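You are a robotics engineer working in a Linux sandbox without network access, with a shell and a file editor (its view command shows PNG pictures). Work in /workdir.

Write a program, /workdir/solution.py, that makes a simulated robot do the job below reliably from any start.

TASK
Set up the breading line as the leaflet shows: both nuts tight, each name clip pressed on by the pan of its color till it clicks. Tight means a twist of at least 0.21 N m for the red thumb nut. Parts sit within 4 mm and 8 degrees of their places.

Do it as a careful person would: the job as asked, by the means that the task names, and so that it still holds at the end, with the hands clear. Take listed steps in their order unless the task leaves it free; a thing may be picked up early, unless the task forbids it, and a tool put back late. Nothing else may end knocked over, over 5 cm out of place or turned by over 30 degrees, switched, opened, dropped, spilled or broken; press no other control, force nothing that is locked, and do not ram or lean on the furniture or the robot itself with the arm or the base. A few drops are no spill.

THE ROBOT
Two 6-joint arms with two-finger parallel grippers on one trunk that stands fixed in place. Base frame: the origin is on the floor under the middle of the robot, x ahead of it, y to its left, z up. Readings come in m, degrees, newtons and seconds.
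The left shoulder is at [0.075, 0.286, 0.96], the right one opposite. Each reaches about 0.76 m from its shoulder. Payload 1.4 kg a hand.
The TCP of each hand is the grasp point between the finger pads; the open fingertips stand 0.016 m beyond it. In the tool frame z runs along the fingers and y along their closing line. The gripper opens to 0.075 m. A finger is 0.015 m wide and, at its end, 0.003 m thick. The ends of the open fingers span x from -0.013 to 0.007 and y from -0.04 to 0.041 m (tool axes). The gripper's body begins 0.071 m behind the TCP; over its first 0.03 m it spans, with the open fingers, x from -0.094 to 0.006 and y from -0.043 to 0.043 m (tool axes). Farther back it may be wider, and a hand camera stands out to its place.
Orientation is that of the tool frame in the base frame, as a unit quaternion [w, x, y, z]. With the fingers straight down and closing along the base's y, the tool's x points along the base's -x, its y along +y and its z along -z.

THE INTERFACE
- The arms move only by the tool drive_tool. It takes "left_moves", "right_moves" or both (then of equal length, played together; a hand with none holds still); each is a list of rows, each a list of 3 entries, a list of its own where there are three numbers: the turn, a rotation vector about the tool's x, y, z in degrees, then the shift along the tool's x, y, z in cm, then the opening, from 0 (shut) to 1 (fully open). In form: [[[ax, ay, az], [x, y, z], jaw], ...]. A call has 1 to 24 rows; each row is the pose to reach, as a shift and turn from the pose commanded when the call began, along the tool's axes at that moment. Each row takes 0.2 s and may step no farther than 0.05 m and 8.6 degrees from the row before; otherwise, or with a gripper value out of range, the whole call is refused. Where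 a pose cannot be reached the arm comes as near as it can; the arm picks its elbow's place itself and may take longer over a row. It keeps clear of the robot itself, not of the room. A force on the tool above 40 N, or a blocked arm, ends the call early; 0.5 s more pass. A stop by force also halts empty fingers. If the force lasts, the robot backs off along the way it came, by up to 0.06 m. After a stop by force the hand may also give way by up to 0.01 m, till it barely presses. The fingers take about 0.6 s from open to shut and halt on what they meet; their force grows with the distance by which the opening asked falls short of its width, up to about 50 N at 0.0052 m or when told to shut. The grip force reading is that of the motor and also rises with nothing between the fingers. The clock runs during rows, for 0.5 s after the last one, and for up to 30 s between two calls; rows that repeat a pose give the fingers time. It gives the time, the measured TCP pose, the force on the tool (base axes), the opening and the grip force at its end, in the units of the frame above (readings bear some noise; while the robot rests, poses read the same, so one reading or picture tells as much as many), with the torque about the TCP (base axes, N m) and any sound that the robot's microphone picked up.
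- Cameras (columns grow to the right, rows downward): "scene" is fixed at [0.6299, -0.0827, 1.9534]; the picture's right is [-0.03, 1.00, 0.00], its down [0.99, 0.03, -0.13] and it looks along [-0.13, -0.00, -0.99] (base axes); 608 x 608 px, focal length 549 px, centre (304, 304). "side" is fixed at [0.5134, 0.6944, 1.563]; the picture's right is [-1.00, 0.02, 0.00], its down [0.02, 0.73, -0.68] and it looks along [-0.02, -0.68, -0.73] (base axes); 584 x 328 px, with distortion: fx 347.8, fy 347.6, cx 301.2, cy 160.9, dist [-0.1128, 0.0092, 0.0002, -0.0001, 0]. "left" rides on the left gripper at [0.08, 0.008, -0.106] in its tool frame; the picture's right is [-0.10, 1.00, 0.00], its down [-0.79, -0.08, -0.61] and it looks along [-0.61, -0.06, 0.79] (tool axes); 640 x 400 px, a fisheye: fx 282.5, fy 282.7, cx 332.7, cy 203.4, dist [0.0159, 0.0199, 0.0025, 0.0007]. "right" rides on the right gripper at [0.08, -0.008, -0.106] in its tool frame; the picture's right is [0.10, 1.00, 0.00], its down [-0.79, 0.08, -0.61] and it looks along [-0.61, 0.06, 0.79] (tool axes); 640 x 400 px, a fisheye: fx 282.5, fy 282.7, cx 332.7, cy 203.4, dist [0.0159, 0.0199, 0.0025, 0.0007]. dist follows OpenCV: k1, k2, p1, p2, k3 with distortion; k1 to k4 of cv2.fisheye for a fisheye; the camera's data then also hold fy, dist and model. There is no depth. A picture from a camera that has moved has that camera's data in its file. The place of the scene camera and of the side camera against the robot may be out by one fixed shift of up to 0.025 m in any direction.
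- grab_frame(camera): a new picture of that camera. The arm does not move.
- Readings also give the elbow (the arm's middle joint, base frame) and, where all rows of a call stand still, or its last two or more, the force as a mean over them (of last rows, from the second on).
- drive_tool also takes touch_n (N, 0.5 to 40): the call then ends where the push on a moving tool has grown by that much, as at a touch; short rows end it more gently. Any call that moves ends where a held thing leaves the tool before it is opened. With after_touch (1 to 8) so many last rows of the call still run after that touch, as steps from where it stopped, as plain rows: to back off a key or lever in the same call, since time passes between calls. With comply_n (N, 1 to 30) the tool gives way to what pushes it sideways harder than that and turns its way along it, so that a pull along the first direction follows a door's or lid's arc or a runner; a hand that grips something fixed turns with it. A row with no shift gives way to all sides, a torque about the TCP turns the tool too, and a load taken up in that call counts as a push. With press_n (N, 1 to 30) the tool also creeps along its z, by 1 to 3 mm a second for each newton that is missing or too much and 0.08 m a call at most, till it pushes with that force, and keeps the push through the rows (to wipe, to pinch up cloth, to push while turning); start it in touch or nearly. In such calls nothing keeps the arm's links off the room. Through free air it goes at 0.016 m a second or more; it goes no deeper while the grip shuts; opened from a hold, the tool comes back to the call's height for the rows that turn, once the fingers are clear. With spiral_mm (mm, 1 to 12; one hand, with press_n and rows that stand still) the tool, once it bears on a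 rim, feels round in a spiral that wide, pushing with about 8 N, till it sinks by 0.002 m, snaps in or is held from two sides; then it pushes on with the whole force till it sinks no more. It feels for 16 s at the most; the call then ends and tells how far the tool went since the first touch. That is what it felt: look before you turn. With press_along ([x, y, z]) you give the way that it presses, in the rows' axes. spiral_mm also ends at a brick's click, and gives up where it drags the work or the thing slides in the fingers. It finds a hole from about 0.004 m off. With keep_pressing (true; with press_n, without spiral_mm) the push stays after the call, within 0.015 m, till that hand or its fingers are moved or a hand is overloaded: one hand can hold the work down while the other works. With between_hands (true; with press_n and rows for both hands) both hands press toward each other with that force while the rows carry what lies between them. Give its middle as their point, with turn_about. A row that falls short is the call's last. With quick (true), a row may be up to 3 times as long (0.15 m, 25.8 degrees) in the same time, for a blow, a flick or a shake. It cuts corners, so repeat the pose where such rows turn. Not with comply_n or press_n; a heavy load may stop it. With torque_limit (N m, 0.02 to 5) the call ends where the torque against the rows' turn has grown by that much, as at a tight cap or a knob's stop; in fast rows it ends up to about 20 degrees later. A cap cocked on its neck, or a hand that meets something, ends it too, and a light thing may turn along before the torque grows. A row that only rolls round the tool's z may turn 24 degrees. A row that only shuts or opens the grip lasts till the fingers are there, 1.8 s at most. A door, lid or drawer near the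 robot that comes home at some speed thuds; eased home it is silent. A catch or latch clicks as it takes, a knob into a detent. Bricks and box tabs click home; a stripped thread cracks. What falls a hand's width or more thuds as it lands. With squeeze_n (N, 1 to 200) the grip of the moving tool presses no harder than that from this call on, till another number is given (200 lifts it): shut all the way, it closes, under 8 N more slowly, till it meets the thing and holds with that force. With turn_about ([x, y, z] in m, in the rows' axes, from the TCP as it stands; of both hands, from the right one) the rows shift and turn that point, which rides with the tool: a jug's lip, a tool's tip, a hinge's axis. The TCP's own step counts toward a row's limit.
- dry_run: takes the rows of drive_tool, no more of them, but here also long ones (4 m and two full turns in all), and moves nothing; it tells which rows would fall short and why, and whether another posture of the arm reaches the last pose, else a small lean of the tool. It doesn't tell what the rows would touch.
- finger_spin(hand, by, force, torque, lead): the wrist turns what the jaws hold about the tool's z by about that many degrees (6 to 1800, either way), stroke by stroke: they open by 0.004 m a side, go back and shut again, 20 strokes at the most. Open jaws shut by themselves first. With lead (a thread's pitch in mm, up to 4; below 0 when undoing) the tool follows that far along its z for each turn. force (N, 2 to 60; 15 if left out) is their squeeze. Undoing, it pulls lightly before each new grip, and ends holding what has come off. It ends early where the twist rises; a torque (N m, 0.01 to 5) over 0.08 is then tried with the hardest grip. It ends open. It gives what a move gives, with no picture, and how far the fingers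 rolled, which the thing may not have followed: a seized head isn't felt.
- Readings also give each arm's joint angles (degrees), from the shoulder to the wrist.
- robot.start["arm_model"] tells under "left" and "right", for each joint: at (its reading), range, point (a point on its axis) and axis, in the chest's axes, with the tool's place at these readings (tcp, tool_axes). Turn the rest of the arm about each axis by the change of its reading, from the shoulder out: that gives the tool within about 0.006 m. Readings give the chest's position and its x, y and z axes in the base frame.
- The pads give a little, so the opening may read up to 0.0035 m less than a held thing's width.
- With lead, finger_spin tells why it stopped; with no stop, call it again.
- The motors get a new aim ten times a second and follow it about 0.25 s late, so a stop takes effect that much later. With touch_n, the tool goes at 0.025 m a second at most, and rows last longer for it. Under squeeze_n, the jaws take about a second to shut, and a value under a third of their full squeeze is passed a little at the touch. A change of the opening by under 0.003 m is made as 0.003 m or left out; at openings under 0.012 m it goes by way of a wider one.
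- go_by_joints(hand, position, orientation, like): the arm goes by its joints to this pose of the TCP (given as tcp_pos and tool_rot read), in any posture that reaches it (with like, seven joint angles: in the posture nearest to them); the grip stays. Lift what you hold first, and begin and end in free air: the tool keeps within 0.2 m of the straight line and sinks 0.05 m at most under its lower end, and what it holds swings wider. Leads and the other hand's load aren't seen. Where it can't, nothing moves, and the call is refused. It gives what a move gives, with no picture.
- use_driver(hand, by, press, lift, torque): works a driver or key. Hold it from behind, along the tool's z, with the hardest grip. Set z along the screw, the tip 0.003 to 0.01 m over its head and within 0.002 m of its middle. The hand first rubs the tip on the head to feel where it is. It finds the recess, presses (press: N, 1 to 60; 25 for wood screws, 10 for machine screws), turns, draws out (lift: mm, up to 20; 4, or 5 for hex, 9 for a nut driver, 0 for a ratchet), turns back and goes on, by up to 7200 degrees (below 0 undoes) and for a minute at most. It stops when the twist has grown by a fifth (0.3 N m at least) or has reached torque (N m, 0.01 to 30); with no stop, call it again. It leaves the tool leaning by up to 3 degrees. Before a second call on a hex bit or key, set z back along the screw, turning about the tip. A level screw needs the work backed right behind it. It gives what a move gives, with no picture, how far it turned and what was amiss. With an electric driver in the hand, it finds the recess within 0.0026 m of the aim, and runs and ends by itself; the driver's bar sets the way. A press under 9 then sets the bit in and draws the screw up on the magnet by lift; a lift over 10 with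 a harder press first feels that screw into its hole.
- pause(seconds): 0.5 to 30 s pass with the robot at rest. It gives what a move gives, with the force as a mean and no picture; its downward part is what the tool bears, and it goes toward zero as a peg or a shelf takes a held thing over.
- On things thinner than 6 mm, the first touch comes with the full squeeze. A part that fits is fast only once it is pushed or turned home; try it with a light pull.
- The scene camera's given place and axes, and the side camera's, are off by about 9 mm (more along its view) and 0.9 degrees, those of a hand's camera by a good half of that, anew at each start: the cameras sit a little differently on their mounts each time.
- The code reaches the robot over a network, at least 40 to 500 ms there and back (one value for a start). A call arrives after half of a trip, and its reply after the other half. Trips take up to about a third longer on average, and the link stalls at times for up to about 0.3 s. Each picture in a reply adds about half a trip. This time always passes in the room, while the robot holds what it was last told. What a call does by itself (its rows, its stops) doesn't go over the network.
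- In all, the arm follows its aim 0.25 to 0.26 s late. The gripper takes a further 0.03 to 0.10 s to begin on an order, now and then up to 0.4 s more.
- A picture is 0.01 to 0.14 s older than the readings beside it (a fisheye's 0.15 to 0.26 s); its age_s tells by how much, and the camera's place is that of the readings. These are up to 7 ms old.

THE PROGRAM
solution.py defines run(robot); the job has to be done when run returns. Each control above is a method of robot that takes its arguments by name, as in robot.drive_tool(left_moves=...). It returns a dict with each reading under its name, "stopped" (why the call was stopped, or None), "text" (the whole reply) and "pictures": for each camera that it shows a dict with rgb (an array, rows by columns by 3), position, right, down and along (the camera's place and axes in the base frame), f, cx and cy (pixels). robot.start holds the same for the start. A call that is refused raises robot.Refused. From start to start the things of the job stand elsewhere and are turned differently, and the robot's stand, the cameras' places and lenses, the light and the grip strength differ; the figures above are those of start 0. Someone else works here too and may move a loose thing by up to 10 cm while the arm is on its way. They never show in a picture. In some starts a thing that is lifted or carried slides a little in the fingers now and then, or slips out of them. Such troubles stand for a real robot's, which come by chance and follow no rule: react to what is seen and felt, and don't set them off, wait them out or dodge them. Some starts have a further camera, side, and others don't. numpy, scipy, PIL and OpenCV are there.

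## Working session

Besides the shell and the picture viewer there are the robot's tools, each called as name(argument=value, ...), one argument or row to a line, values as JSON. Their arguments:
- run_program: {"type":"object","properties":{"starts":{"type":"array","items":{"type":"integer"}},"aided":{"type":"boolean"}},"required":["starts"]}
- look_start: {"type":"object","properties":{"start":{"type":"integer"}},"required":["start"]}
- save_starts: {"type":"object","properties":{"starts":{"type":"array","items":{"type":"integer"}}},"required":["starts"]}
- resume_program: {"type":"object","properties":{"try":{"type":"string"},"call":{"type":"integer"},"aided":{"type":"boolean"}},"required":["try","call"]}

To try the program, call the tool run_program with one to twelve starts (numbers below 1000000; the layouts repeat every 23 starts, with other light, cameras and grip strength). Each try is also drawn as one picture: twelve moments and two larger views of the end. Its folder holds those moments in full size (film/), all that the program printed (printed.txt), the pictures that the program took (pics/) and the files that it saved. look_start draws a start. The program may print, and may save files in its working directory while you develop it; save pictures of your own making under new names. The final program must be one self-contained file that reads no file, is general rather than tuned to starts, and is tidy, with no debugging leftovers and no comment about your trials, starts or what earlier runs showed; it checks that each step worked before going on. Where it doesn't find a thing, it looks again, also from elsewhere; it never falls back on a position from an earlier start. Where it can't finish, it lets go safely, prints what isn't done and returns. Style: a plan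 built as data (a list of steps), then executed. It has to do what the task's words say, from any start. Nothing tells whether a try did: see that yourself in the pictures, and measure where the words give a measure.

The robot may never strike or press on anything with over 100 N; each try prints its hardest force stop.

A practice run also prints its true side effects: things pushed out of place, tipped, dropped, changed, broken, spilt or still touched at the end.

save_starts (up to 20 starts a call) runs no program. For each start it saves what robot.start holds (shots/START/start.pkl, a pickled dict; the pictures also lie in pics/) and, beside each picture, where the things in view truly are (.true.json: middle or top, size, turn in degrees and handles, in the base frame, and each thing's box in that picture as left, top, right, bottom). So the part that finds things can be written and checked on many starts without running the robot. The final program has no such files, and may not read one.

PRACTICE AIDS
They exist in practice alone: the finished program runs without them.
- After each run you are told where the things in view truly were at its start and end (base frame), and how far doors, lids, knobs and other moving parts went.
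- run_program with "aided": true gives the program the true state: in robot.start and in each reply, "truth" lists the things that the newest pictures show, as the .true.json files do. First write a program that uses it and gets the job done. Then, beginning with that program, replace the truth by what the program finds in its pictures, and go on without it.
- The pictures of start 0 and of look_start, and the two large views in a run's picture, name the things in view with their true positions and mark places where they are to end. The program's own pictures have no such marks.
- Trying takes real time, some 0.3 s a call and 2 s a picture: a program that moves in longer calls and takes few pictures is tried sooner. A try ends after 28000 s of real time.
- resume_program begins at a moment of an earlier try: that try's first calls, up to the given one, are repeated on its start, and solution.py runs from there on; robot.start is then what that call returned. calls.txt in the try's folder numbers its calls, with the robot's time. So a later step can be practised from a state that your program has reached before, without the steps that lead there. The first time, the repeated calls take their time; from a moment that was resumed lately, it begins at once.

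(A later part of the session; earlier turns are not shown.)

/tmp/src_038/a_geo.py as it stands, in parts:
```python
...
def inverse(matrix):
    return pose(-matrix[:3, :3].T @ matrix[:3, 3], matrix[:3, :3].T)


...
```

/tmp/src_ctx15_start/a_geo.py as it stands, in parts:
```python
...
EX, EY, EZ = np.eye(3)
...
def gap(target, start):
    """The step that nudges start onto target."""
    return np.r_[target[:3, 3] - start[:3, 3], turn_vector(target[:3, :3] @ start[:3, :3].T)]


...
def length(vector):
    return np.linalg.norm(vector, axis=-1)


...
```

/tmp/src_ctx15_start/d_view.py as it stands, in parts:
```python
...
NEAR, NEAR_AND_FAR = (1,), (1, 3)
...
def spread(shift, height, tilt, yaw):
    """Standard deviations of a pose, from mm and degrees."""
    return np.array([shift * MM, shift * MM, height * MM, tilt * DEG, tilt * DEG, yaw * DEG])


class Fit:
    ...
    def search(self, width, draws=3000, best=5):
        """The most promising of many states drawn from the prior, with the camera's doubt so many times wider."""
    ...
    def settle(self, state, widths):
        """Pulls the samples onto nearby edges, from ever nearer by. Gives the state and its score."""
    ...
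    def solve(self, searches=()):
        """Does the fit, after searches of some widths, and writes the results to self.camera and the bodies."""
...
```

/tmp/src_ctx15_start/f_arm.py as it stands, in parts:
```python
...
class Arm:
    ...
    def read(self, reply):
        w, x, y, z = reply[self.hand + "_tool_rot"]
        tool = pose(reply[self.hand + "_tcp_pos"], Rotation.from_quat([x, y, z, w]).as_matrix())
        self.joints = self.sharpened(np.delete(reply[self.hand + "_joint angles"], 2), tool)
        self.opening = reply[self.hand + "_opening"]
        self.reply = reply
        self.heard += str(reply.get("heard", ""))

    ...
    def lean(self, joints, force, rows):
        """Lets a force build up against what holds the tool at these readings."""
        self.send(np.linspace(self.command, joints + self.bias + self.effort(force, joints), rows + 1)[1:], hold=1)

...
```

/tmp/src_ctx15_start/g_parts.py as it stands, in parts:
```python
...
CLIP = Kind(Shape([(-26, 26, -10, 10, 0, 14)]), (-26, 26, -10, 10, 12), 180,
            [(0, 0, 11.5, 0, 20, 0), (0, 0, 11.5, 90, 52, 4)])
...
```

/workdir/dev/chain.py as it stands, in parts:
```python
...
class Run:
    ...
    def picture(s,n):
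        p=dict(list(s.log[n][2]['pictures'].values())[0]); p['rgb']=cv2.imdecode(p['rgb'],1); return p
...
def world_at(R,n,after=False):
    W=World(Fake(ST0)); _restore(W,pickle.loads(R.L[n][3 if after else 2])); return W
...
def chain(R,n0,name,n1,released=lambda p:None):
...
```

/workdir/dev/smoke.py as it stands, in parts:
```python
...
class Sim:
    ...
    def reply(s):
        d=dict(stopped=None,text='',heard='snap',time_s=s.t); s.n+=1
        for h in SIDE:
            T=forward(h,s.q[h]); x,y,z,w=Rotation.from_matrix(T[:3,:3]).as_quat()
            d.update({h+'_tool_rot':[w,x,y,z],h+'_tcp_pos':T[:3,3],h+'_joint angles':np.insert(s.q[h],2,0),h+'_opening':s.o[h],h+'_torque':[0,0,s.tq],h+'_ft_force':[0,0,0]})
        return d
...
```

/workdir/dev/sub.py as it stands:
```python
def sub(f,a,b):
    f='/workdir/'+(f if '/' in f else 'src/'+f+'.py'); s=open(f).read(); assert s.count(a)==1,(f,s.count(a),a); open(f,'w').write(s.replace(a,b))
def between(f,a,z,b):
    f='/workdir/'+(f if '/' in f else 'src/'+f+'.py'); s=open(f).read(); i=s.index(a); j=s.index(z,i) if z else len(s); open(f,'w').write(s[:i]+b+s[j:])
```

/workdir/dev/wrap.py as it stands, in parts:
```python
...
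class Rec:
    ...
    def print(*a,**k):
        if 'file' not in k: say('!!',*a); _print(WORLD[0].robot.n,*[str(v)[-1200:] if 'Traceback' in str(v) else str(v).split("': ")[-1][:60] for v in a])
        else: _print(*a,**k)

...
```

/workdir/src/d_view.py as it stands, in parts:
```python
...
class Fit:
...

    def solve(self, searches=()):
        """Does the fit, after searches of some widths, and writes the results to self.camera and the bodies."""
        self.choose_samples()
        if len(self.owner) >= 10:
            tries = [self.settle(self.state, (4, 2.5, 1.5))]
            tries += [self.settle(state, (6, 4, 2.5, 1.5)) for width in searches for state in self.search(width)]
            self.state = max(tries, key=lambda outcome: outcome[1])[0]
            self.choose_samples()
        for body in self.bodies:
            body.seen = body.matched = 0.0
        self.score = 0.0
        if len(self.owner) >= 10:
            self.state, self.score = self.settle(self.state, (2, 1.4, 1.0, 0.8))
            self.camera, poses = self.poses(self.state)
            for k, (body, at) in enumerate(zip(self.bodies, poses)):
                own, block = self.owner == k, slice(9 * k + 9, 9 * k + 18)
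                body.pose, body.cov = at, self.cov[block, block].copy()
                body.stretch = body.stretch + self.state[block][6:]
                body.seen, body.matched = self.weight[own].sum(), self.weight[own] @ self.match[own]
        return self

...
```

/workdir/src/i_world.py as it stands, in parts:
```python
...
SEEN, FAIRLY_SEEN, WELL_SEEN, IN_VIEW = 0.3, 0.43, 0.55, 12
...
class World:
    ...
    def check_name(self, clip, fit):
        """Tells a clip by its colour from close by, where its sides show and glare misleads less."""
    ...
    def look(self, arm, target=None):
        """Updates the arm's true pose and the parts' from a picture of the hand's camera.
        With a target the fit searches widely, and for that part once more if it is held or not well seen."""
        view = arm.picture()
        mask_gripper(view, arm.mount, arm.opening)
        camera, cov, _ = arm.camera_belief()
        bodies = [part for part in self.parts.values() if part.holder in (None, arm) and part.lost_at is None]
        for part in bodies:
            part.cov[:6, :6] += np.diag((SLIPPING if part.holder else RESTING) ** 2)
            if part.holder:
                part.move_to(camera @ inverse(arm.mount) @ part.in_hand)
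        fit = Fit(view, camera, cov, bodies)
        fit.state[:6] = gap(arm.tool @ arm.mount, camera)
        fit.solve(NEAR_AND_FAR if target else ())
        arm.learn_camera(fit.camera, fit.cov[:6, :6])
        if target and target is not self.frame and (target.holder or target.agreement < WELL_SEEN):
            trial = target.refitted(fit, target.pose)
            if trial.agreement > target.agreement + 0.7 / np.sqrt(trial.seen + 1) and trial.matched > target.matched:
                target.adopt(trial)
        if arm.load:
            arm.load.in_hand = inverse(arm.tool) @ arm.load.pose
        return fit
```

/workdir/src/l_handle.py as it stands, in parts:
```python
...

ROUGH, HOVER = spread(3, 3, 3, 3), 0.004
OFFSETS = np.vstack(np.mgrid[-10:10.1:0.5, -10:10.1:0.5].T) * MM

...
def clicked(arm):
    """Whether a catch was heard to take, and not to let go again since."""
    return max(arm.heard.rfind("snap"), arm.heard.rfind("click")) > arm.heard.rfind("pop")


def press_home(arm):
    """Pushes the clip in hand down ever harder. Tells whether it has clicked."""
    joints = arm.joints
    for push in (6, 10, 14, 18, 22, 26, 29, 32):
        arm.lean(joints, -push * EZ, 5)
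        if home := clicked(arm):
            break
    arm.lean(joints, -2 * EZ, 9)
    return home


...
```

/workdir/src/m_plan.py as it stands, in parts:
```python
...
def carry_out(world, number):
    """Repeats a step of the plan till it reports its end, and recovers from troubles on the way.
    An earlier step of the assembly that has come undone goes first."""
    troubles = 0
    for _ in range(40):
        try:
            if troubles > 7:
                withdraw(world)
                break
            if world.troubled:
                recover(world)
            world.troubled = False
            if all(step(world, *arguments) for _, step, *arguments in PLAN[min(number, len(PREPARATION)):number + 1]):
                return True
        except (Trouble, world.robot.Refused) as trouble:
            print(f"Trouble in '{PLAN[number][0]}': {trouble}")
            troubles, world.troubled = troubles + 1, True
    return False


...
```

```bash
cd /workdir && export OMP_NUM_THREADS=1 OPENBLAS_NUM_THREADS=1 && python - <<'E'
exec(open('/workdir/dev/sub.py').read())
sub('l_handle','''    for push in (6, 10, 14, 18, 22, 26, 29, 32):
        arm.lean(joints, -push * EZ, 5)
        if home := clicked(arm):
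            break
    arm.lean(joints, -2 * EZ, 9)
    return home
''','''    for push in range(6, 50, 4):
        arm.lean(joints, -push * EZ, 5)
        if clicked(arm) or length(arm.reply[arm.hand + "_ft_force"]) > FIRMEST_PUSH:
            break
    arm.lean(joints, -2 * EZ, 9)
    return clicked(arm)
''')
sub('l_handle','''ROUGH, HOVER = spread(3, 3, 3, 3), 0.004
''','''ROUGH, HOVER, FIRMEST_PUSH = spread(3, 3, 3, 3), 0.004, 31
''')
sub('d_view','''    def solve(self, searches=()):
        """Does the fit, after searches of some widths, and writes the results to self.camera and the bodies."""
''','''    def solve(self, searches=(), enough=1):
        """Does the fit, after searches of some widths unless enough of the samples match without them.
        Writes the results to self.camera and the bodies."""
''')
sub('d_view','''            tries += [self.settle(state, (6, 4, 2.5, 1.5)) for width in searches for state in self.search(width)]
''','''            if self.weight @ self.match < enough * self.weight.sum():
                tries += [self.settle(state, (6, 4, 2.5, 1.5)) for width in searches for state in self.search(width)]
''')
sub('i_world','fit.solve(NEAR_AND_FAR if target else ())','fit.solve(NEAR_AND_FAR, 1 if target else FAIRLY_SEEN)')
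sub('i_world','With a target the fit searches widely, and','With a target the fit always searches widely, and')
sub('m_plan','''    for _ in range(40):
        try:
            if troubles > 7:''','''    for _ in range(60):
        try:
            if troubles > 11:''')
E
cat > dev/t_x.py <<'E'
exec(open('/workdir/dev/chain.py').read())
for t,ns in (('056_start346',(280,286,292)),('050_start320',(338,)),('056_start354',(24,1071,1141))):
    R=Run(t)
    for n in ns:
        W=world_at(R,n); arm=[a for a in W.arms if a.hand==R.L[n][1]][0]; W.robot.next={'pictures':{arm.hand:R.picture(n)}}; fit=W.look(arm); W2=world_at(R,n,True); a2=[a for a in W2.arms if a.hand==arm.hand][0]
        print(t[-3:],n,'%.2f/%d was %.2f'%(W.frame.agreement,W.frame.seen,W2.frame.agreement),(gap(inverse(W.frame.pose)@arm.tool,inverse(W2.frame.pose)@a2.tool)*[1e3,1e3,1e3,57,57,57]).round(1))
R=Run('056_start351')
for name,n0 in (('egg clip',89),('crumbs clip',111),('starch clip',133)):
    n=min(k for k in R.L if k>n0); W=world_at(R,n); arm=[a for a in W.arms if a.hand==R.L[n][1]][0]; W.robot.next={'pictures':{arm.hand:R.picture(n)}}; p=W.parts[name]; fit=W.look(arm,p)
    try: W.check_name(p,fit); print(name,'ok')
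    except Trouble as e: print(e,[(k,q.name,q.colour) for k,q in W.parts.items() if q.kind is CLIP])
E
python dev/t_x.py
```

```text
346 280 0.68/492 was 0.68 [ 0. -0.  0.  0.  0. -0.]
346 286 0.62/591 was 0.26 [-7.5 -4.2 -8.2 -0.9 -0.1 -0.4]
346 292 0.62/585 was 0.35 [-9.1 -3.6 -6.9 -0.6 -1.2  1. ]
320 338 0.37/304 was 0.37 [ 0.  0. -0.  0.  0.  0.]
354 24 0.38/144 was 0.38 [ 0.  0.  0. -0.  0.  0.]
354 1071 0.29/105 was 0.30 [ 0.1 -0.  -0.   0.  -0.   0. ]
354 1141 0.40/98 was 0.40 [ 0.  -0.1 -0.1  0.   0.   0. ]
the crumbs clip had been taken for the egg clip [('egg clip', 'egg clip', (0.3, 0.18, 0.9)), ('crumbs clip', 'crumbs clip', (0.3, 0.5, 0.4)), ('starch clip', 'starch clip', (0.7, 0.02, 0.04))]
the egg clip had been taken for the crumbs clip [('egg clip', 'egg clip', (0.3, 0.18, 0.9)), ('crumbs clip', 'crumbs clip', (0.3, 0.5, 0.4)), ('starch clip', 'starch clip', (0.7, 0.02, 0.04))]
starch clip ok
```

```bash
cd /workdir && python - <<'E'
import glob,re
for d in sorted(glob.glob('runs/056_*')):
    L=open(d+'/trace.txt').read().split('\n'); S={}
    for l in L:
        m=re.search(r'stroke (\w+) T (\S+) o\S+ TRUE\((\S+) \S+ z(\d+) yaw(\S+)',l)
        if m: S.setdefault(int(m[3])>0,[]).append((float(m[2]),int(m[4]),int(m[5])))
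    print(d[-3:],*[' | n%d z%d '%(len(v),v[-1][1])+' '.join('%.2f@%d'%(t,y) for t,z,y in v[-4:]) for v in S.values()])
E
cat src/*.py > /tmp/all.py; awk 'length>120{print FILENAME":"FNR": "length}' src/*.py | tr '\n' ' '; python - <<'E'
import ast,collections,re
src=open('/tmp/all.py').read(); t=ast.parse(src)
used=collections.Counter([n.id for n in ast.walk(t) if isinstance(n,ast.Name) and isinstance(n.ctx,ast.Load)]+[n.attr for n in ast.walk(t) if isinstance(n,ast.Attribute) and isinstance(n.ctx,ast.Load)])
defs=set()
for n in ast.walk(t):
    if isinstance(n,(ast.FunctionDef,ast.ClassDef)): defs.add(n.name)
    if isinstance(n,ast.Name) and isinstance(n.ctx,ast.Store): defs.add(n.id)
    if isinstance(n,ast.Attribute) and isinstance(n.ctx,ast.Store): defs.add(n.attr)
    if isinstance(n,ast.alias): defs.add(n.asname or n.name)
print('\nunused',sorted(d for d in defs if not used[d]))
for f in ast.walk(t):
    if isinstance(f,ast.FunctionDef):
        loads={n.id for n in ast.walk(f) if isinstance(n,ast.Name) and isinstance(n.ctx,ast.Load)}
        bad=[a.arg for a in f.args.args if a.arg not in loads and a.arg!='self']+[n.id for n in ast.walk(f) if isinstance(n,ast.Name) and isinstance(n.ctx,ast.Store) and n.id not in loads and n.id!='_']
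        if bad: print(f.name,bad)
print('no docstring:',[f.name for f in ast.walk(t) if isinstance(f,(ast.FunctionDef,ast.ClassDef)) and not ast.get_docstring(f) and f.end_lineno-f.lineno>4 and f.name!='__init__'])
E
```

```text
345  | n41 z64 0.44@-13 0.31@-23 0.48@-39 0.69@-39  | n42 z64 0.48@144 0.24@139 0.76@119 0.75@118
346  | n43 z64 0.19@-56 0.33@-77 0.57@-85 0.73@-86  | n52 z64 0.23@-71 0.44@-79 0.73@-83 0.77@-84
347  | n49 z64 0.39@1 0.34@1 0.35@-4 0.58@-5  | n55 z64 0.31@-86 0.47@-88 0.75@-95 0.75@-96
350  | n51 z64 0.38@55 0.38@52 0.57@47 0.52@41  | n45 z64 0.44@-35 0.45@-46 0.70@-51 1.01@-57
351  | n31 z64 0.32@-155 0.74@-163 0.35@-167 0.39@-168  | n29 z64 0.20@13 0.35@12 0.62@-3 1.04@-9
353  | n51 z64 0.42@-22 0.19@-25 0.45@-31 0.40@-31  | n44 z64 0.20@-84 0.25@-85 0.59@-94 0.60@-95
354  | n51 z64 0.38@-160 0.36@-166 0.45@-166 0.46@-167  | n47 z64 0.08@-116 0.25@-164 0.59@176 0.61@168
356  | n47 z64 0.60@129 0.51@125 0.44@124 0.46@124  | n43 z64 0.39@-121 0.27@-121 0.34@-122 0.38@-122
357  | n41 z64 0.66@-52 0.45@-56 0.42@-57 0.42@-57  | n60 z64 0.34@8 0.29@8 0.34@8 0.31@8
358  | n45 z64 0.21@52 0.21@52 0.79@44 0.84@44  | n45 z64 0.35@-56 0.33@-57 0.51@-60 0.71@-67
360  | n49 z64 0.53@-149 0.30@-158 0.55@-159 0.78@-175  | n51 z64 0.27@-20 0.28@-20 0.31@-20 0.39@-22
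362  | n43 z64 0.35@57 0.35@57 0.51@43 0.67@43  | n44 z64 0.44@-82 0.53@-91 0.69@-96 0.67@-96
src/g_parts.py:92: 122 src/g_parts.py:106: 130 src/g_parts.py:109: 129 src/k_choose.py:74: 129 src/k_choose.py:133: 127 src/k_choose.py:253: 131 src/l_handle.py:86: 127 src/l_handle.py:105: 121 src/l_handle.py:245: 122 src/l_handle.py:263: 123 src/l_handle.py:264: 121 src/l_handle.py:294: 126 src/m_plan.py:10: 121 src/m_plan.py:17: 123 src/m_plan.py:44: 127 src/m_plan.py:61: 130 src/m_plan.py:72: 128 src/m_plan.py:217: 130 src/m_plan.py:261: 122 
unused ['FINGERTIP', '_', 'run']
colour_scores ['score', 'score']
edge_scores ['score', 'score']
no docstring: ['frame_shape', 'pan_shape', 'grid_shape', 'Part', 'pick', 'run', 'read']
```

```bash
cd /workdir && wc -l src/*.py && cat src/m_plan.py
```

```text
    96 src/a_geo.py
    98 src/b_shapes.py
    54 src/c_kin.py
   228 src/d_view.py
    49 src/e_gripper.py
   250 src/f_arm.py
   134 src/g_parts.py
   129 src/h_find.py
   223 src/i_world.py
    52 src/j_terrain.py
    79 src/j_u_lost.py
   266 src/k_choose.py
   353 src/l_handle.py
   301 src/m_plan.py
  2312 total
# ---------------------------------------------------------------- the plan

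class Seat:
    """Where one of some alike parts belongs, in mm from the frame's foot.
    entry: how far over its place the part meets its seat. releases: how far over it the part may be let go.
    play: how far aside it still goes in. doubt: how well pictures show it there, along the frame's axes.
    leans: by how many degrees it may be tipped as it goes on.
    thread: how far over its place it comes to rest before it is screwed down."""

    def __init__(self, names, place, entry, releases, play=3, doubt=(3, 3, 10), leans=(0,), room=RELEASE_ROOM, thread=0):
        self.names, self.pose, self.entry, self.thread = names, pose(np.multiply(place, MM)), entry * MM, thread * MM
        self.kind, self.room = next(kind for name, kind, _ in PARTS if name in names), room
        self.play, self.doubt, self.snug = play * MM, np.multiply(doubt, MM), play < 3
        self.drifts = self.kind in (SIFTER, DRAINER, BRIDGE)
        self.settling = spread(2, 2, 1.5, 2.5) if self.snug or self.kind is CUP else spread(2, 0.1, 0.2, 2.5)
        self.tolerance = spread(*((0.9, 1.5) if self.snug else (1.5, 2.5)), 2, 0.6 if self.kind is GUARD else 1.5)
        ways = [(raised(self.pose, height * MM) @ pose(rotation=rot_x(lean)), (lean / 7) ** 2 + (height - releases[0]) / 5)
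                for height in releases for lean in leans]
        self.goals, self.prices = map(np.array, zip(*ways))
        self.steepness = (np.maximum(self.kind.pitches - 28 - max(leans) / 2.5, 0) / 6) ** 2


def wake(world):
    """Has each arm learn where its camera and its hand truly are, and finds the parts."""
    for arm in world.arms:
        side = SIDE[arm.hand]
        arm.resync()
        arm.swing(arm.joints_for(hand_pose((0.45, 0.32 * side, 1.12), -5 * side, 72))[0])
        arm.mount, _ = arm.find_mount()
        arm.swing(PARKED)
    world.survey()
    for arm in world.arms:
        side = SIDE[arm.hand]
        for x, y, z, heading, pitch in ((0.38, 0.3, 0.99, 0, 0), (0.42, 0.1, 0.96, -80, 10)):
            arm.swing(arm.joints_for(hand_pose((x, y * side, z), heading * side, pitch))[0])
            world.look(arm, world.frame)
        arm.swing(PARKED)
    return True


def look_down_on(world, point, height, target, along=0):
    """Takes the handier camera to a height over a point, and looks for a part, as nearly along a heading as it can."""
    ways = list(itertools.product((0, 10, 20, 35), (0.02, 0.05, 0.08, 0.12, 0.17, 0.24, 0.33), range(-100, 101, 20)))
    views = np.array([hand_pose(point + rot_z(heading) @ (-back, 0, height), heading, pitch) for pitch, back, heading in ways])
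    pitch, back, heading = np.transpose(ways)
    costs = pitch / 3 + ((back - 0.055) / 0.045) ** 2 + 12 * np.sin((heading - along) * DEG) ** 2
    way = best_way(world, (costs + tool_costs(world.arms, world.terrain(), views, FULL_OPENING))[..., None])
    if np.isinf(way.cost):
        raise Trouble("neither hand gets near enough for a look")
    park(world, [arm for arm in world.arms if arm is not way.arm])
    way.arm.jaw = FULL_OPENING
    travel(world, way.arm, views[way.grasp])
    return world.look(way.arm, target)


def check_guard(world):
    """Looks across the guard from close by, to tell which way it faces and where along its length it lies."""
    guard = world.parts["guard"]
    fit = look_down_on(world, guard.pose[:3, 3], 0.17, guard, yaw_of(guard.pose) + 90)
    fit.blank_others(guard)
    starts = [at @ pose(EX * shift * MM) for at in (guard.pose, GUARD.turned_round(guard.pose)) for shift in range(-105, 106, 15)]
    guard.adopt(max((guard.refitted(fit, start) for start in starts), key=lambda trial: trial.matched))
    guard.confirm(in_view=True, least=FAIRLY_SEEN)
    return True


def hunt(world, part):
    """Looks for a lost part from ever more sides, till a new picture bears out the pose that was found for it."""
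    scene = world.scene_fit()
    clues = [Clues(scene, part)]
    likely = world.chart(scene.view).candidates(part.kind, part.colour, world.things(part))
    places = [(part.lost_at, width) for width in (0.02, 0.035, 0.06) * 4] + [(at, 0.015) for at, score in likely if score > 0.1]
    part.lay(part.pose, world.frame)
    for aside in (0, 0.08, -0.08, 0.04, -0.04):
        fit = look_down_on(world, np.r_[part.pose[:2, 3] + (0, aside), TABLE], 0.22, world.frame)
        clues.append(Clues(fit, part))
        trial = part.refitted(fit, part.pose)
        if part.askew or trial.seen <= IN_VIEW or trial.agreement < WELL_SEEN:
            part.lay(likeliest_pose(world.terrain(part), part, clues, places), world.frame)
            if trial.seen <= IN_VIEW or trial.agreement < 0.5 or not part.kind.alike(part.pose, trial.pose):
                continue
        part.lay(trial.pose, world.frame)
        part.lost_at = None
        return
    raise Trouble(f"the {part.name} is nowhere to be seen")


def check_faint(world):
    """Looks from close by for the parts that the scene camera hardly showed."""
    for part in world.loose():
        if part.mark < PLAIN:
            part.lost_at = part.pose
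            hunt(world, part)
    return True


def put_back(world, arm):
    """Stands the part in hand at its refuge, or else on a free spot nearby."""
    part = arm.load
    spots, _, costs = free_spots(world, part, None)
    costs += np.minimum(reach_cost(arm, spots[:, None] @ part.kind.turns @ inverse(part.in_hand)).min(1), 100)
    best = costs.argsort()[:30]
    set_down(world, arm, np.vstack([[part.refuge], spots[best]]), np.r_[0, costs[best]])


def withdraw(world):
    """Puts down what is held and takes the hands away. What has left the fingers counts as lost."""
    for arm in world.arms:
        if arm.load and arm.opening > 0.001:
            try:
                put_back(world, arm)
            except Trouble as trouble:
                print(trouble)
        arm.bias, arm.band = DROOP, FRICTION
        if part := arm.load:
            arm.load = part.holder = part.carrier = None
            part.pose = part.lost_at = arm.tool @ part.in_hand
        if np.abs(arm.joints - PARKED).max() > 10:
            arm.relax()
            if arm.opening > 0.001:
                arm.grip(max(arm.jaw, arm.opening + 0.008))
            rise(world, arm, 0.02)
    park(world, world.arms)


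def recover(world):
    """Takes the hands away, finds everything anew, and stands up what has fallen anywhere but into its seat."""
    withdraw(world)
    lost = [part for part in world.parts.values() if part.askew or part.lost_at is not None]
    for part in lost:
        part.lost_at = part.pose if part.lost_at is None else part.lost_at
        part.pose, part.carrier = flat_pose(*part.pose[:2, 3], yaw_of(part.pose)), None
    world.survey_again()
    for part in lost:
        hunt(world, part)
        for seat in SEATS:
            if part.name in seat.names and not seat.snug and sits(world, part, seat):
                part.seat, part.carrier, part.askew = seat, "frame", False
        if part.askew and not set_aside(world, part):
            raise Trouble(f"the {part.name} lies where it cannot be taken")
        park(world, world.arms)


def move(world, part, way, seat=None):
    """Takes a part to its seat, or to the way's spot. A grasp that has gone wrong is less liked from then on."""
    part.refuge = way.spot if part.askew else part.pose
    try:
        pick(world, part, way)
        if way.spot is None:
            insert(world, way.arm, seat)
        else:
            set_down(world, way.arm, way.spot[None], np.zeros(1))
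            part.moves += 1
    except Trouble:
        part.mishaps[way.arm.hand] += part.kind.kinship(way.grasp)
        raise


def set_aside(world, part, tow=None):
    """Stands a part on a free spot, out of the way of a tow if there is one. Tells whether it could."""
    frame = tow.frames[-1] if tow else world.frame.pose
    seats = [seat_costs(world, seat, frame) for seat in SEATS if part.name in seat.names]
    way = way_by_spot(world, part, pick_costs(world, part), np.min(seats, 0), tow)
    if np.isfinite(way.cost):
        move(world, part, way)
    return np.isfinite(way.cost)


def bring_frame(world):
    """Takes one step toward having the frame within easy reach. Tells whether it is there."""
    fixed = []
    while tow := choose_tow(world, fixed):
        if not tow.blockers:
            tow_frame(world, tow)
            return False
        stuck = next((part for part in tow.blockers if not set_aside(world, part, tow)), None)
        if not stuck:
            return False
        fixed.append(stuck)
    return True


def sits(world, part, seat, within=0.004):
    miss = misfit(world, part, seat)
    miss[2] -= 0 if part.tight else np.clip(miss[2], 0, seat.thread)
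    return not part.missing and length(miss[:2]) < within and abs(miss[2]) < 0.004 and length(miss[3:]) < 6 * DEG


def make_room(world, part, gain):
    """Sets aside a neighbour without which a part is easier to take by some gain. Tells whether it did."""
    def trouble(without):
        return -np.log(np.exp(-pick_costs(world, part, world.terrain(without))).sum() + 1e-20)

    before, part.hemmed = trouble(None), True
    gains = {other: before - trouble(other) - other.moves for other in world.loose()
             if other is not part and length(other.pose[:2, 3] - part.pose[:2, 3]) < 0.22}
    return any(set_aside(world, other) for other in sorted(gains, key=gains.get)[::-1] if gains[other] > gain)


def fit_parts(world, seats):
    """Takes one step toward having a part on each of the seats. Tells whether they all have one."""
    empty = [seat for seat in seats if not any(part.seat is seat for part in world.parts.values())]
    if any(seat.kind is GUARD for seat in empty):
        check_guard(world)
    options = [(way_to_seat(world, world.parts[name], seat), world.parts[name], seat)
               for seat in empty for name in seat.names if not world.parts[name].seat]
    if not options:
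        return True
    way, part, seat = min(options, key=lambda option: option[0].cost + hindrance(world, option[2], empty))
    if way.cost > 3 * HANDLING_COST and make_room(world, part, 2 * HANDLING_COST * np.isfinite(way.cost)):
        return False
    if not np.isfinite(way.cost):
        draw_nearer(world, part)
        part.lost_at = part.pose
        raise Trouble(f"the {part.name} was out of reach")
    move(world, part, way, seat)
    if part.seat and (not sits(world, part, seat, 0.009 if seat.drifts else 0.004) or part.kind is CLIP and not clicked(way.arm)):
        part.seat = None
        raise Trouble(f"the {part.name} does not sit right")
    if part.seat and seat.drifts and not sits(world, part, seat, min(2.6 + 0.3 * part.touch_ups, 4) * MM):
        part.seat, part.touch_ups = None, part.touch_ups + 1
        part.mishaps[way.arm.hand] += part.kind.kinship(way.grasp) / 3
    return False


def tighten_nuts(world):
    """Takes one step toward having both nuts tight. Tells whether they are."""
    slack = [part for part in world.seated() if part.kind is NUT and not part.tight]
    if slack:
        screw_down(world, slack[0])
    return not slack


def inspect(world):
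    """Looks over the line from above, and takes the hands away. A part that has left its seat is fitted anew."""
    doubtful = [part for part in world.seated() if part.kind not in (GUARD, NUT)]
    for x in (-0.09, 0.13, 0.02):
        if doubtful:
            look_down_on(world, apply(world.frame.pose, (x, 0, 0)), 0.17, world.frame)
            doubtful = [part for part in doubtful if part.seen < IN_VIEW or not sits(world, part, part.seat)]
    for part in doubtful:
        part.seat = part.seat if part.seen < IN_VIEW else None
    park(world, world.arms)
    return all(part.seat for part in doubtful)


NUTS, BRIDGES = ("nut 1", "nut 2"), ("bridge 1", "bridge 2")
PREPARATION = [
    ("find the parts", wake),
    ("look again for faint parts", check_faint),
    ("see which way the splash guard faces", check_guard),
    ("bring the frame within reach", bring_frame),
]
PLAN = PREPARATION + [
    ("set the splash guard on its studs", fit_parts,
     [Seat(["guard"], (0, STUD_Y, DECK), 18, [8], 2, (4, 1.5, 4), range(-24, 25, 4), 0.018)]),
    ("set the thumb nuts on the studs", fit_parts,
     [Seat(NUTS, (x, STUD_Y, 64), 12, [6], 1.3, (1, 1, 0.7), thread=7) for x in (-STUD_X, STUD_X)]),
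    ("tighten the thumb nuts", tighten_nuts),
    ("hang the pans in the frame", fit_parts,
     [Seat([name], (x, 0, 11), 47, [11, 17, 23]) for name, x in zip(("white pan", "yellow pan", "orange pan"), WINDOWS)]),
    ("lay the grids in their pans", fit_parts,
     [Seat([name], (x, 0, 15), 45, [1, 8, 15, 22]) for name, x in zip(("sifting grid", "draining grid"), WINDOWS)]),
    ("set the drip bridges over the joints", fit_parts,
     [Seat(BRIDGES, (x, 0, 50), 10, [1]) for x in (-52.5, 52.5)]),
    ("press the name clips on", fit_parts,
     [Seat([name], (x, RIB_Y, DECK), 5.5, [1], 1.3, (1.2, 1.2, 1))
      for name, x in zip(("starch clip", "egg clip", "crumbs clip"), WINDOWS)]),
    ("stand the fork cup in its hole", fit_parts, [Seat(["cup"], (*CUP_HOLE, FLOOR), 53, [2, 12, 22])]),
    ("check the whole line", inspect),
]
SEATS = tuple(seat for _, _, *lists in PLAN for seats in lists for seat in seats)


def carry_out(world, number):
    """Repeats a step of the plan till it reports its end, and recovers from troubles on the way.
    An earlier step of the assembly that has come undone goes first."""
    troubles = 0
    for _ in range(60):
        try:
            if troubles > 11:
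                withdraw(world)
                break
            if world.troubled:
                recover(world)
            world.troubled = False
            if all(step(world, *arguments) for _, step, *arguments in PLAN[min(number, len(PREPARATION)):number + 1]):
                return True
        except (Trouble, world.robot.Refused) as trouble:
            print(f"Trouble in '{PLAN[number][0]}': {trouble}")
            troubles, world.troubled = troubles + 1, True
    return False


def run(robot):
    world = World(robot)
    for number in range(len(PLAN)):
        if not carry_out(world, number):
            print("Not done:", "; ".join(title for title, *_ in PLAN[number:]))
            return
    print("The breading line is set up.")
```

```bash
cd /workdir && cat src/l_handle.py
```

```text
# ---------------------------------------------------------------- carrying parts

ROUGH, HOVER, FIRMEST_PUSH = spread(3, 3, 3, 3), 0.004, 31
OFFSETS = np.vstack(np.mgrid[-10:10.1:0.5, -10:10.1:0.5].T) * MM


def cloud_of(arm):
    """The cloud of the hand with what it holds, or else with its fingers both as they are and as they will be."""
    points, levels = hand_cloud(round(arm.opening / MM))
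    if arm.load:
        held = apply(arm.load.in_hand, arm.load.shape.points[::2])
        more = held, np.zeros(len(held), int)
    else:
        more = hand_cloud(round(arm.jaw / MM))
    return np.vstack([points, more[0]]), np.r_[levels, more[1]]


def height_to_clear(world, arm, tool, extra=5):
    """How far the hand has to be over a pose to be clear of everything there."""
    return max(0.0, -world.terrain().headroom(tool, cloud_of(arm), extra))


def rise(world, arm, more=0.005):
    """Lifts the hand gently out of what stands around it."""
    arm.line(raised(arm.tool, height_to_clear(world, arm, arm.tool) + more), STEADY)


def travel(world, arm, goal):
    """Goes to a true pose by the lowest way that is clear."""
    terrain, cloud, start = world.terrain(), cloud_of(arm), arm.tool
    for level in min(start[2, 3], goal[2, 3]) + np.arange(0, 0.25, 0.015):
        up, down = (arm.straight(end, raised(end, max(level - end[2, 3], 0))) for end in (start, goal))
        across = np.linspace(up[-1], down[-1], int(np.abs(up[-1] - down[-1]).max() / 1.5) + 2)
        if terrain.headroom(np.array([arm.tool_at(joints) for joints in across]), cloud, 4).min() > 0.012:
            break
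    arm.follow(np.vstack([up[1:], down[::-1]]), BRISK)


def park(world, arms):
    for arm in arms:
        if np.abs(arm.joints - PARKED).max() > 10:
            travel(world, arm, arm.tool_at(PARKED))


def hover_over(world, arm, part, grasp, opening):
    """Brings the open fingers to just over a part, guided by the hand's camera."""
    park(world, [other for other in world.arms if other is not arm])
    arm.jaw = min(opening, FULL_OPENING)
    height = height_to_clear(world, arm, part.pose @ grasp)
    travel(world, arm, raised(part.pose @ grasp, height + 0.022))
    fit = world.look(arm, part)
    part.confirm(in_view=True)
    if part.kind is CLIP:
        world.check_name(part, fit)
    arm.settle(raised(part.pose @ grasp, height + 0.006), SNUG * 1.5)
    world.look(arm)
    part.confirm()
    arm.settle(raised(part.pose @ grasp, height + 0.006), SNUG * (2, 2, 3, 2, 2, 2))


def reach_for(world, arm, part, grasp, opening):
    """Brings the open fingers round a part; one that lies askew is neared along its own upright."""
    before = raised(grasp, 0.022 * part.askew)
    hover_over(world, arm, part, before, opening)
    if part.askew:
        arm.settle(part.pose @ before, SNUG * 1.5)
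        world.look(arm)
        arm.settle(part.pose @ before, SNUG * 1.5)
    arm.settle(part.pose @ grasp, SNUG * 1.5)
    world.look(arm)
    part.confirm()
    arm.settle(part.pose @ grasp, SNUG * 1.2)
    if arm.tool[2, 3] > (part.pose @ grasp)[2, 3] + 0.005:
        raise Trouble(f"the fingers do not get round the {part.name}")


def shut_on(arm, part, width, squeeze=None):
    """Shuts the fingers, and makes sure that they hold something of the right width."""
    arm.grip(0, squeeze_n=squeeze or part.kind.squeeze)
    if not max(width - 0.005, 0.001) < arm.opening < width + 0.004:
        raise Trouble(f"the fingers did not close on the {part.name}")


def pick(world, part, way):
    kind, arm = part.kind, way.arm
    reach_for(world, arm, part, kind.approaches[way.grasp, way.twist], kind.widths[way.grasp] + finger_room(TWISTS[way.twist]))
    shut_on(arm, part, kind.widths[way.grasp])
    arm.load, arm.empty_bias = part, arm.bias
    part.holder, part.carrier, part.seat, part.askew = arm, "camera", None, False
    # Shut fingers centre the part and square it up; along the pads it stays as it was seen.
    off = gap(inverse(part.pose @ kind.approaches[way.grasp, way.twist]) @ arm.tool, np.eye(4))
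    part.in_hand = inverse(kind.grasps[way.grasp] @ nudge(np.eye(4), off * (1, 0, 1, 0, 1, 0)))
    part.pose = arm.tool @ part.in_hand
    part.loosen(2 if way.twist else 0.6, 2)
    arm.settle(raised(arm.tool, 0.015), ROUGH * 1.5, tries=3)
    world.look(arm, part)
    part.confirm()


def draw_nearer(world, part):
    """Draws a part that is beyond grasp some way nearer under the shut fingertips, if they can get onto it.
    The hand lies on its side for that, which keeps its camera off the table."""
    spots = apply(part.pose, 0.7 * part.kind.footprint[::2] + EZ * (part.kind.face_height + 0.009))
    ways = list(itertools.product(range(-60, 61, 15), range(45, 66, 5), (-90, 90)))
    tools = np.array([[hand_pose(spot, heading, pitch) @ pose(-0.007 * EZ, rot_z(roll)) for heading, pitch, roll in ways]
                      for spot in spots])
    shifts = np.array([pose(rot_z(heading) @ EX * -0.06) for heading, _, _ in ways])
    costs = tool_costs(world.arms, world.terrain(), tools, 0, world.floor_room(shifts @ part.pose, part) > 0.003)
    way = best_way(world, costs + length(spots - part.pose[:3, 3])[:, None] / 0.01)
    if np.isfinite(way.cost):
        arm, shift = way.arm, shifts[way.twist]
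        reach_for(world, arm, part, inverse(part.pose) @ tools[way.grasp, way.twist], 0)
        arm.dip(0.008, push=3)
        arm.bear(arm.straight(arm.tool, shift @ arm.tool)[1:], -3 * EZ)
        arm.relax()
        part.pose = shift @ part.pose


def best_goal(world, arm, goals, prices, room):
    """Of some poses for the part in hand, in any of its turns, the one that suits the arm best."""
    part = arm.load
    goals = goals[:, None] @ part.kind.turns
    tools, terrain = goals @ inverse(part.in_hand), world.terrain()
    costs = np.minimum(reach_cost(arm, tools), 100) + prices[:, None]
    costs += np.minimum(clearance_cost(terrain, tools, arm.opening + room), 8)
    costs -= np.minimum(terrain.headroom(tools, hand_cloud(round((arm.opening + room) / MM))), 0) / MM
    best = np.unravel_index(costs.argmin(), costs.shape)
    if costs[best] > 50:
        raise Trouble(f"the {part.name} cannot be put down the way it is held")
    return goals[best]


def carry_over(world, arm, goal):
    """Brings the part in hand to safely over a pose, and looks."""
    part, tool = arm.load, goal @ inverse(arm.load.in_hand)
    travel(world, arm, raised(tool, max(HOVER, height_to_clear(world, arm, tool)) + 0.015))
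    part.cov[:6, :6] += np.diag((3 * SLIPPING) ** 2)
    world.look(arm, part)


def close_in(world, arm, goal, tolerance):
    """Brings the part in hand to where a short dip ends at goal(), a pose that follows from what each picture shows."""
    def tool(over):
        return pose(arm.slope() * over) @ goal() @ inverse(arm.load.in_hand)

    for over in (2 * HOVER, HOVER, HOVER, HOVER):
        arm.settle(tool(over), tolerance * (1.5 if over > HOVER else 1), tries=4)
        world.look(arm)
        if length(arm.scale(tolerance * (1, 1, 2, 1, 1, 1)) @ gap(tool(HOVER), arm.tool)) < 1.2:
            break


def let_go(world, arm, room, resting):
    """Opens the fingers, lifts them clear, and looks for the part near where it should come to rest."""
    part = arm.load
    arm.relax()
    arm.grip(max(arm.opening + room + 0.002, 0.013))
    arm.load, arm.bias, part.holder, part.pose = None, arm.empty_bias, None, resting
    part.carrier = "frame" if resting[2, 3] > TABLE + 0.003 else None
    part.doubt(part.seat.settling if part.seat else SURVEYED)
    rise(world, arm, 0.01)
    world.look(arm, part)


def set_down(world, arm, spots, prices):
    """Stands the part in hand on the table or the frame's deck, at the best of some spots."""
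    part, spot = arm.load, best_goal(world, arm, spots, prices, RELEASE_ROOM)
    carry_over(world, arm, raised(spot, 0.003))
    close_in(world, arm, lambda: raised(spot, 0.003), ROUGH)
    arm.bear(arm.straight(arm.tool, spot @ inverse(part.in_hand))[1:])
    at = arm.tool @ part.in_hand
    let_go(world, arm, RELEASE_ROOM, flat_pose(*at[:2, 3], yaw_of(at), spot[2, 3]))
    part.confirm()


def misfit(world, part, seat):
    """How far a part is from its seat: a shift and a turn in the frame's axes."""
    at = inverse(world.frame.pose) @ (part.holder.tool @ part.in_hand if part.holder else part.pose)
    miss = min((gap(at, seat.pose @ way) for way in part.kind.turns), key=lambda miss: length(miss[3:]))
    return miss * (1, 1, 1, 1, 1, part.kind.period > 0)


def held_fast(world, arm, seat):
    """Whether the part in hand stays on its seat when it is pushed to either side."""
    joints, places = arm.joints, []
    for side in (-1, 1):
        arm.lean(joints, 3.5 * side * arm.tool[:3, 1] - 2.5 * EZ, 4)
        world.look(arm, world.frame)
        places.append(misfit(world, arm.load, seat)[:2])
    arm.lean(joints, -2.5 * EZ, 3)
    return length(places[1] - places[0]) < 3 * MM and length(places[0]) < 7 * MM


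def lower_onto(arm, tool, rim, snug):
    """Lets the hand down past a rim at some height over a pose, and on to that pose.
    Into a snug seat it goes under a light push, for as long as it sinks."""
    arm.dip(arm.tool[2, 3] - tool[2, 3] - rim + 0.005)
    before = np.inf
    while snug and 0.5 * MM < (height := arm.tool[2, 3] - tool[2, 3]) < before - 0.7 * MM:
        arm.dip(0.002, push=1.5)
        before = height
    if not snug:
        arm.bear(arm.straight(arm.tool, tool)[1:])


def next_offset(world, arm, seat, misses):
    """Where the part in hand most likely seems to be when it truly is over its seat, given the offsets and heights
    at which it has met the rim. Pictures tell least about its distance, and that shows in the rim's height."""
    sight = unit(arm.load.pose[:3, 3] - (arm.tool @ arm.mount)[:3, 3]) @ world.frame.pose[:3, :3]
    cov = np.outer(sight, sight) * (3 * MM) ** 2 + np.diag(seat.doubt ** 2)
    errors = np.c_[OFFSETS, np.full(len(OFFSETS), misses[-1][2] - seat.entry - 0.7 * MM)]
    chances = 1 / (4 + (errors @ inverse(cov) * errors).sum(1)) ** 3
    for miss in misses:
        chances *= 1 - 0.85 * np.exp(-(length(OFFSETS - miss[:2]) / seat.play) ** 2)
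    return OFFSETS[chances.argmax()]


def clicked(arm):
    """Whether a catch was heard to take, and not to let go again since."""
    return max(arm.heard.rfind("snap"), arm.heard.rfind("click")) > arm.heard.rfind("pop")


def press_home(arm):
    """Pushes the clip in hand down ever harder. Tells whether it has clicked."""
    joints = arm.joints
    for push in range(6, 50, 4):
        arm.lean(joints, -push * EZ, 5)
        if clicked(arm) or length(arm.reply[arm.hand + "_ft_force"]) > FIRMEST_PUSH:
            break
    arm.lean(joints, -2 * EZ, 9)
    return clicked(arm)


def centre(world, arm, goal):
    """Corrects the sideways drift of a part that has been lowered into a seat with play, just over goal()."""
    for _ in range(3):
        miss = gap(goal(), arm.tool @ arm.load.in_hand)
        if length(miss[:2]) < 1.3 * MM and miss[2] > -0.004:
            break
        arm.settle(raised(goal(), 0.001) @ inverse(arm.load.in_hand), spread(1, 3, 3, 2), tries=4)
        world.look(arm)


def insert(world, arm, seat):
    """Puts the part in hand on its seat and lets it go. Where it meets the rim, it is lifted and tried a little aside."""
    part, frame = arm.load, world.frame
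    local = inverse(frame.pose) @ best_goal(world, arm, frame.pose @ seat.goals, seat.prices, seat.room)
    release, rim, offset, misses = (local - seat.pose)[2, 3], seat.entry, np.zeros(2), []

    def goal(height):
        return frame.pose @ pose((*offset, height - release)) @ local

    carry_over(world, arm, goal(rim))
    for _ in range(12):
        part.confirm()
        close_in(world, arm, lambda: goal(rim), seat.tolerance)
        part.confirm()
        frame.confirm()
        arm.heard = ""
        lower_onto(arm, goal(release) @ inverse(part.in_hand), rim - release, seat.snug)
        world.look(arm, part if part.kind is GUARD else frame)
        miss = misfit(world, part, seat)[:3]
        sunk = miss[2] < (release + 0.005 if seat.entry - release > 0.008 else rim - 1.7 * MM) and length(miss[:2]) < 0.008
        if sunk and (part.kind is not NUT or held_fast(world, arm, seat)) and (part.kind is not CLIP or press_home(arm)):
            if not seat.snug:
                offset = np.zeros(2)
                centre(world, arm, lambda: goal(release))
            turned = min(part.kind.turns, key=lambda way: length(gap(local, seat.pose @ way)[3:]))
            part.seat = seat
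            return let_go(world, arm, seat.room, raised(frame.pose @ seat.pose @ turned, seat.thread))
        misses.append((*offset, miss[2]))
        rim = np.clip(np.max(misses, 0)[2], seat.entry - 0.001, seat.entry + 0.005)
        offset = next_offset(world, arm, seat, misses)
        arm.relax()
        arm.line(raised(arm.tool, max(rim + 0.005 - miss[2], 0.005)))
    raise Trouble(f"the {part.name} does not go onto its seat")


# ---------------------------------------------------------------- the frame and the nuts

THREAD_PITCH, TIGHT_TWIST = 1.2 * MM, 0.22


def tow_frame(world, tow):
    """Pinches a web of the frame's deck and draws the frame along, with no more force than it takes."""
    arm, frame = tow.arm, world.frame
    reach_for(world, arm, frame, FRAME.grasps[tow.grasp], FRAME.widths[tow.grasp] + FINGER_ROOM)
    shut_on(arm, frame, FRAME.widths[tow.grasp])
    start, held = arm.tool, inverse(frame.pose) @ arm.tool
    point = (held @ inverse(PINCH))[:3, 3]
    way, total = unit(tow.shift), length(tow.shift)
    first, pull, trim, done = frame.pose, 8.0, np.zeros(6), 0.0
    while done < total - 0.004 and pull < 34:
        here, aim = (arm.joints_for(towed(first, point, way * far)[-1] @ held)[0] for far in (done, min(done + 0.012, total)))
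        trim += 0.6 * (here - arm.joints)
        arm.lean(aim + trim, pull * way, 4)
        moved = (arm.tool @ inverse(PINCH) - start @ inverse(PINCH))[:3, 3] @ way - done
        done += moved
        pull += np.clip((0.009 - moved) / 0.005, -2, 1.5)
        world.move_frame(towed(first, point, way * done)[-1])
    arm.relax(9)
    arm.grip(FRAME.widths[tow.grasp] + FINGER_ROOM)
    for part in world.parts.values():
        if part is frame or part.carrier:
            part.doubt(spread(5, 0.2, 0.1, 4) if part is frame else SURVEYED)
    rise(world, arm, 0.04)
    world.look(arm, frame)
    frame.confirm()


def screw_down(world, nut):
    """Gives a nut some strokes down its stud. At the bottom the grip hardens till it meets enough twist."""
    tools = world.frame.pose @ nut.seat.pose @ STROKES
    costs, firsts, spans = stroke_costs(tool_costs(world.arms, world.terrain(nut), tools, STROKE_OPENING))
    for hand, pitch in nut.slips:
        costs[hand, pitch] += MISHAP_COST
    if costs.min() > 100 or len(nut.twists) > 150:
        raise Trouble(f"the {nut.name} cannot be turned tight")
    hand, pitch, first, span = np.unravel_index(costs.argmin(), costs.shape)
    arm, stroke = world.arms[hand], STROKES[pitch, firsts[first]:firsts[first] + spans[span] + 1][::-1]

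    def set_height(height):
        nut.pose = raised(world.frame.pose @ nut.seat.pose, np.clip(height, 0, nut.seat.thread))
        nut.doubt(spread(0.3, 0.7, 0.2, 0))
        return misfit(world, nut, nut.seat)[2]

    set_height(misfit(world, nut, nut.seat)[2])
    nut.slips.append((hand, pitch))
    back = stroke[len(stroke) // 2::-1]
    reach_for(world, arm, nut, back[0], STROKE_OPENING)
    height = set_height(misfit(world, nut, nut.seat)[2])
    for _ in range(16):
        if nut.stalls and len(stroke) > 9:
            stroke, back = stroke[1:-1], back[:-1]
        arm.follow(arm.joints_for(nut.pose @ back)[0][1:], STEADY)
        shut_on(arm, nut, NUT.widths[0], min(25 + 8 * nut.stalls, 200))
        arm.bear(arm.joints_for(nut.pose @ stroke)[0][1:], -EZ * (height > 0.0055), STEADY)
        nut.twists.append(arm.reply[arm.hand + "_torque"][2])
        arm.jaw = STROKE_OPENING
        arm.relax()
        if height < 2.5 * MM:
            twists = np.array(nut.twists[-2:]) - np.median(nut.twists[:12])
            nut.stalls += twists[-1] > TIGHT_TWIST / 2
            nut.tight = twists.min() > (2 if nut.stalls < 6 else 1) * TIGHT_TWIST
        if nut.tight:
            break
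        height, back = set_height(height - THREAD_PITCH * spans[span] * 6 / 360), stroke[::-1]
    nut.slips.pop()
    nut.doubt(spread(0.3, 1, 0.2, 0))
    rise(world, arm)
    world.look(arm, nut)
```

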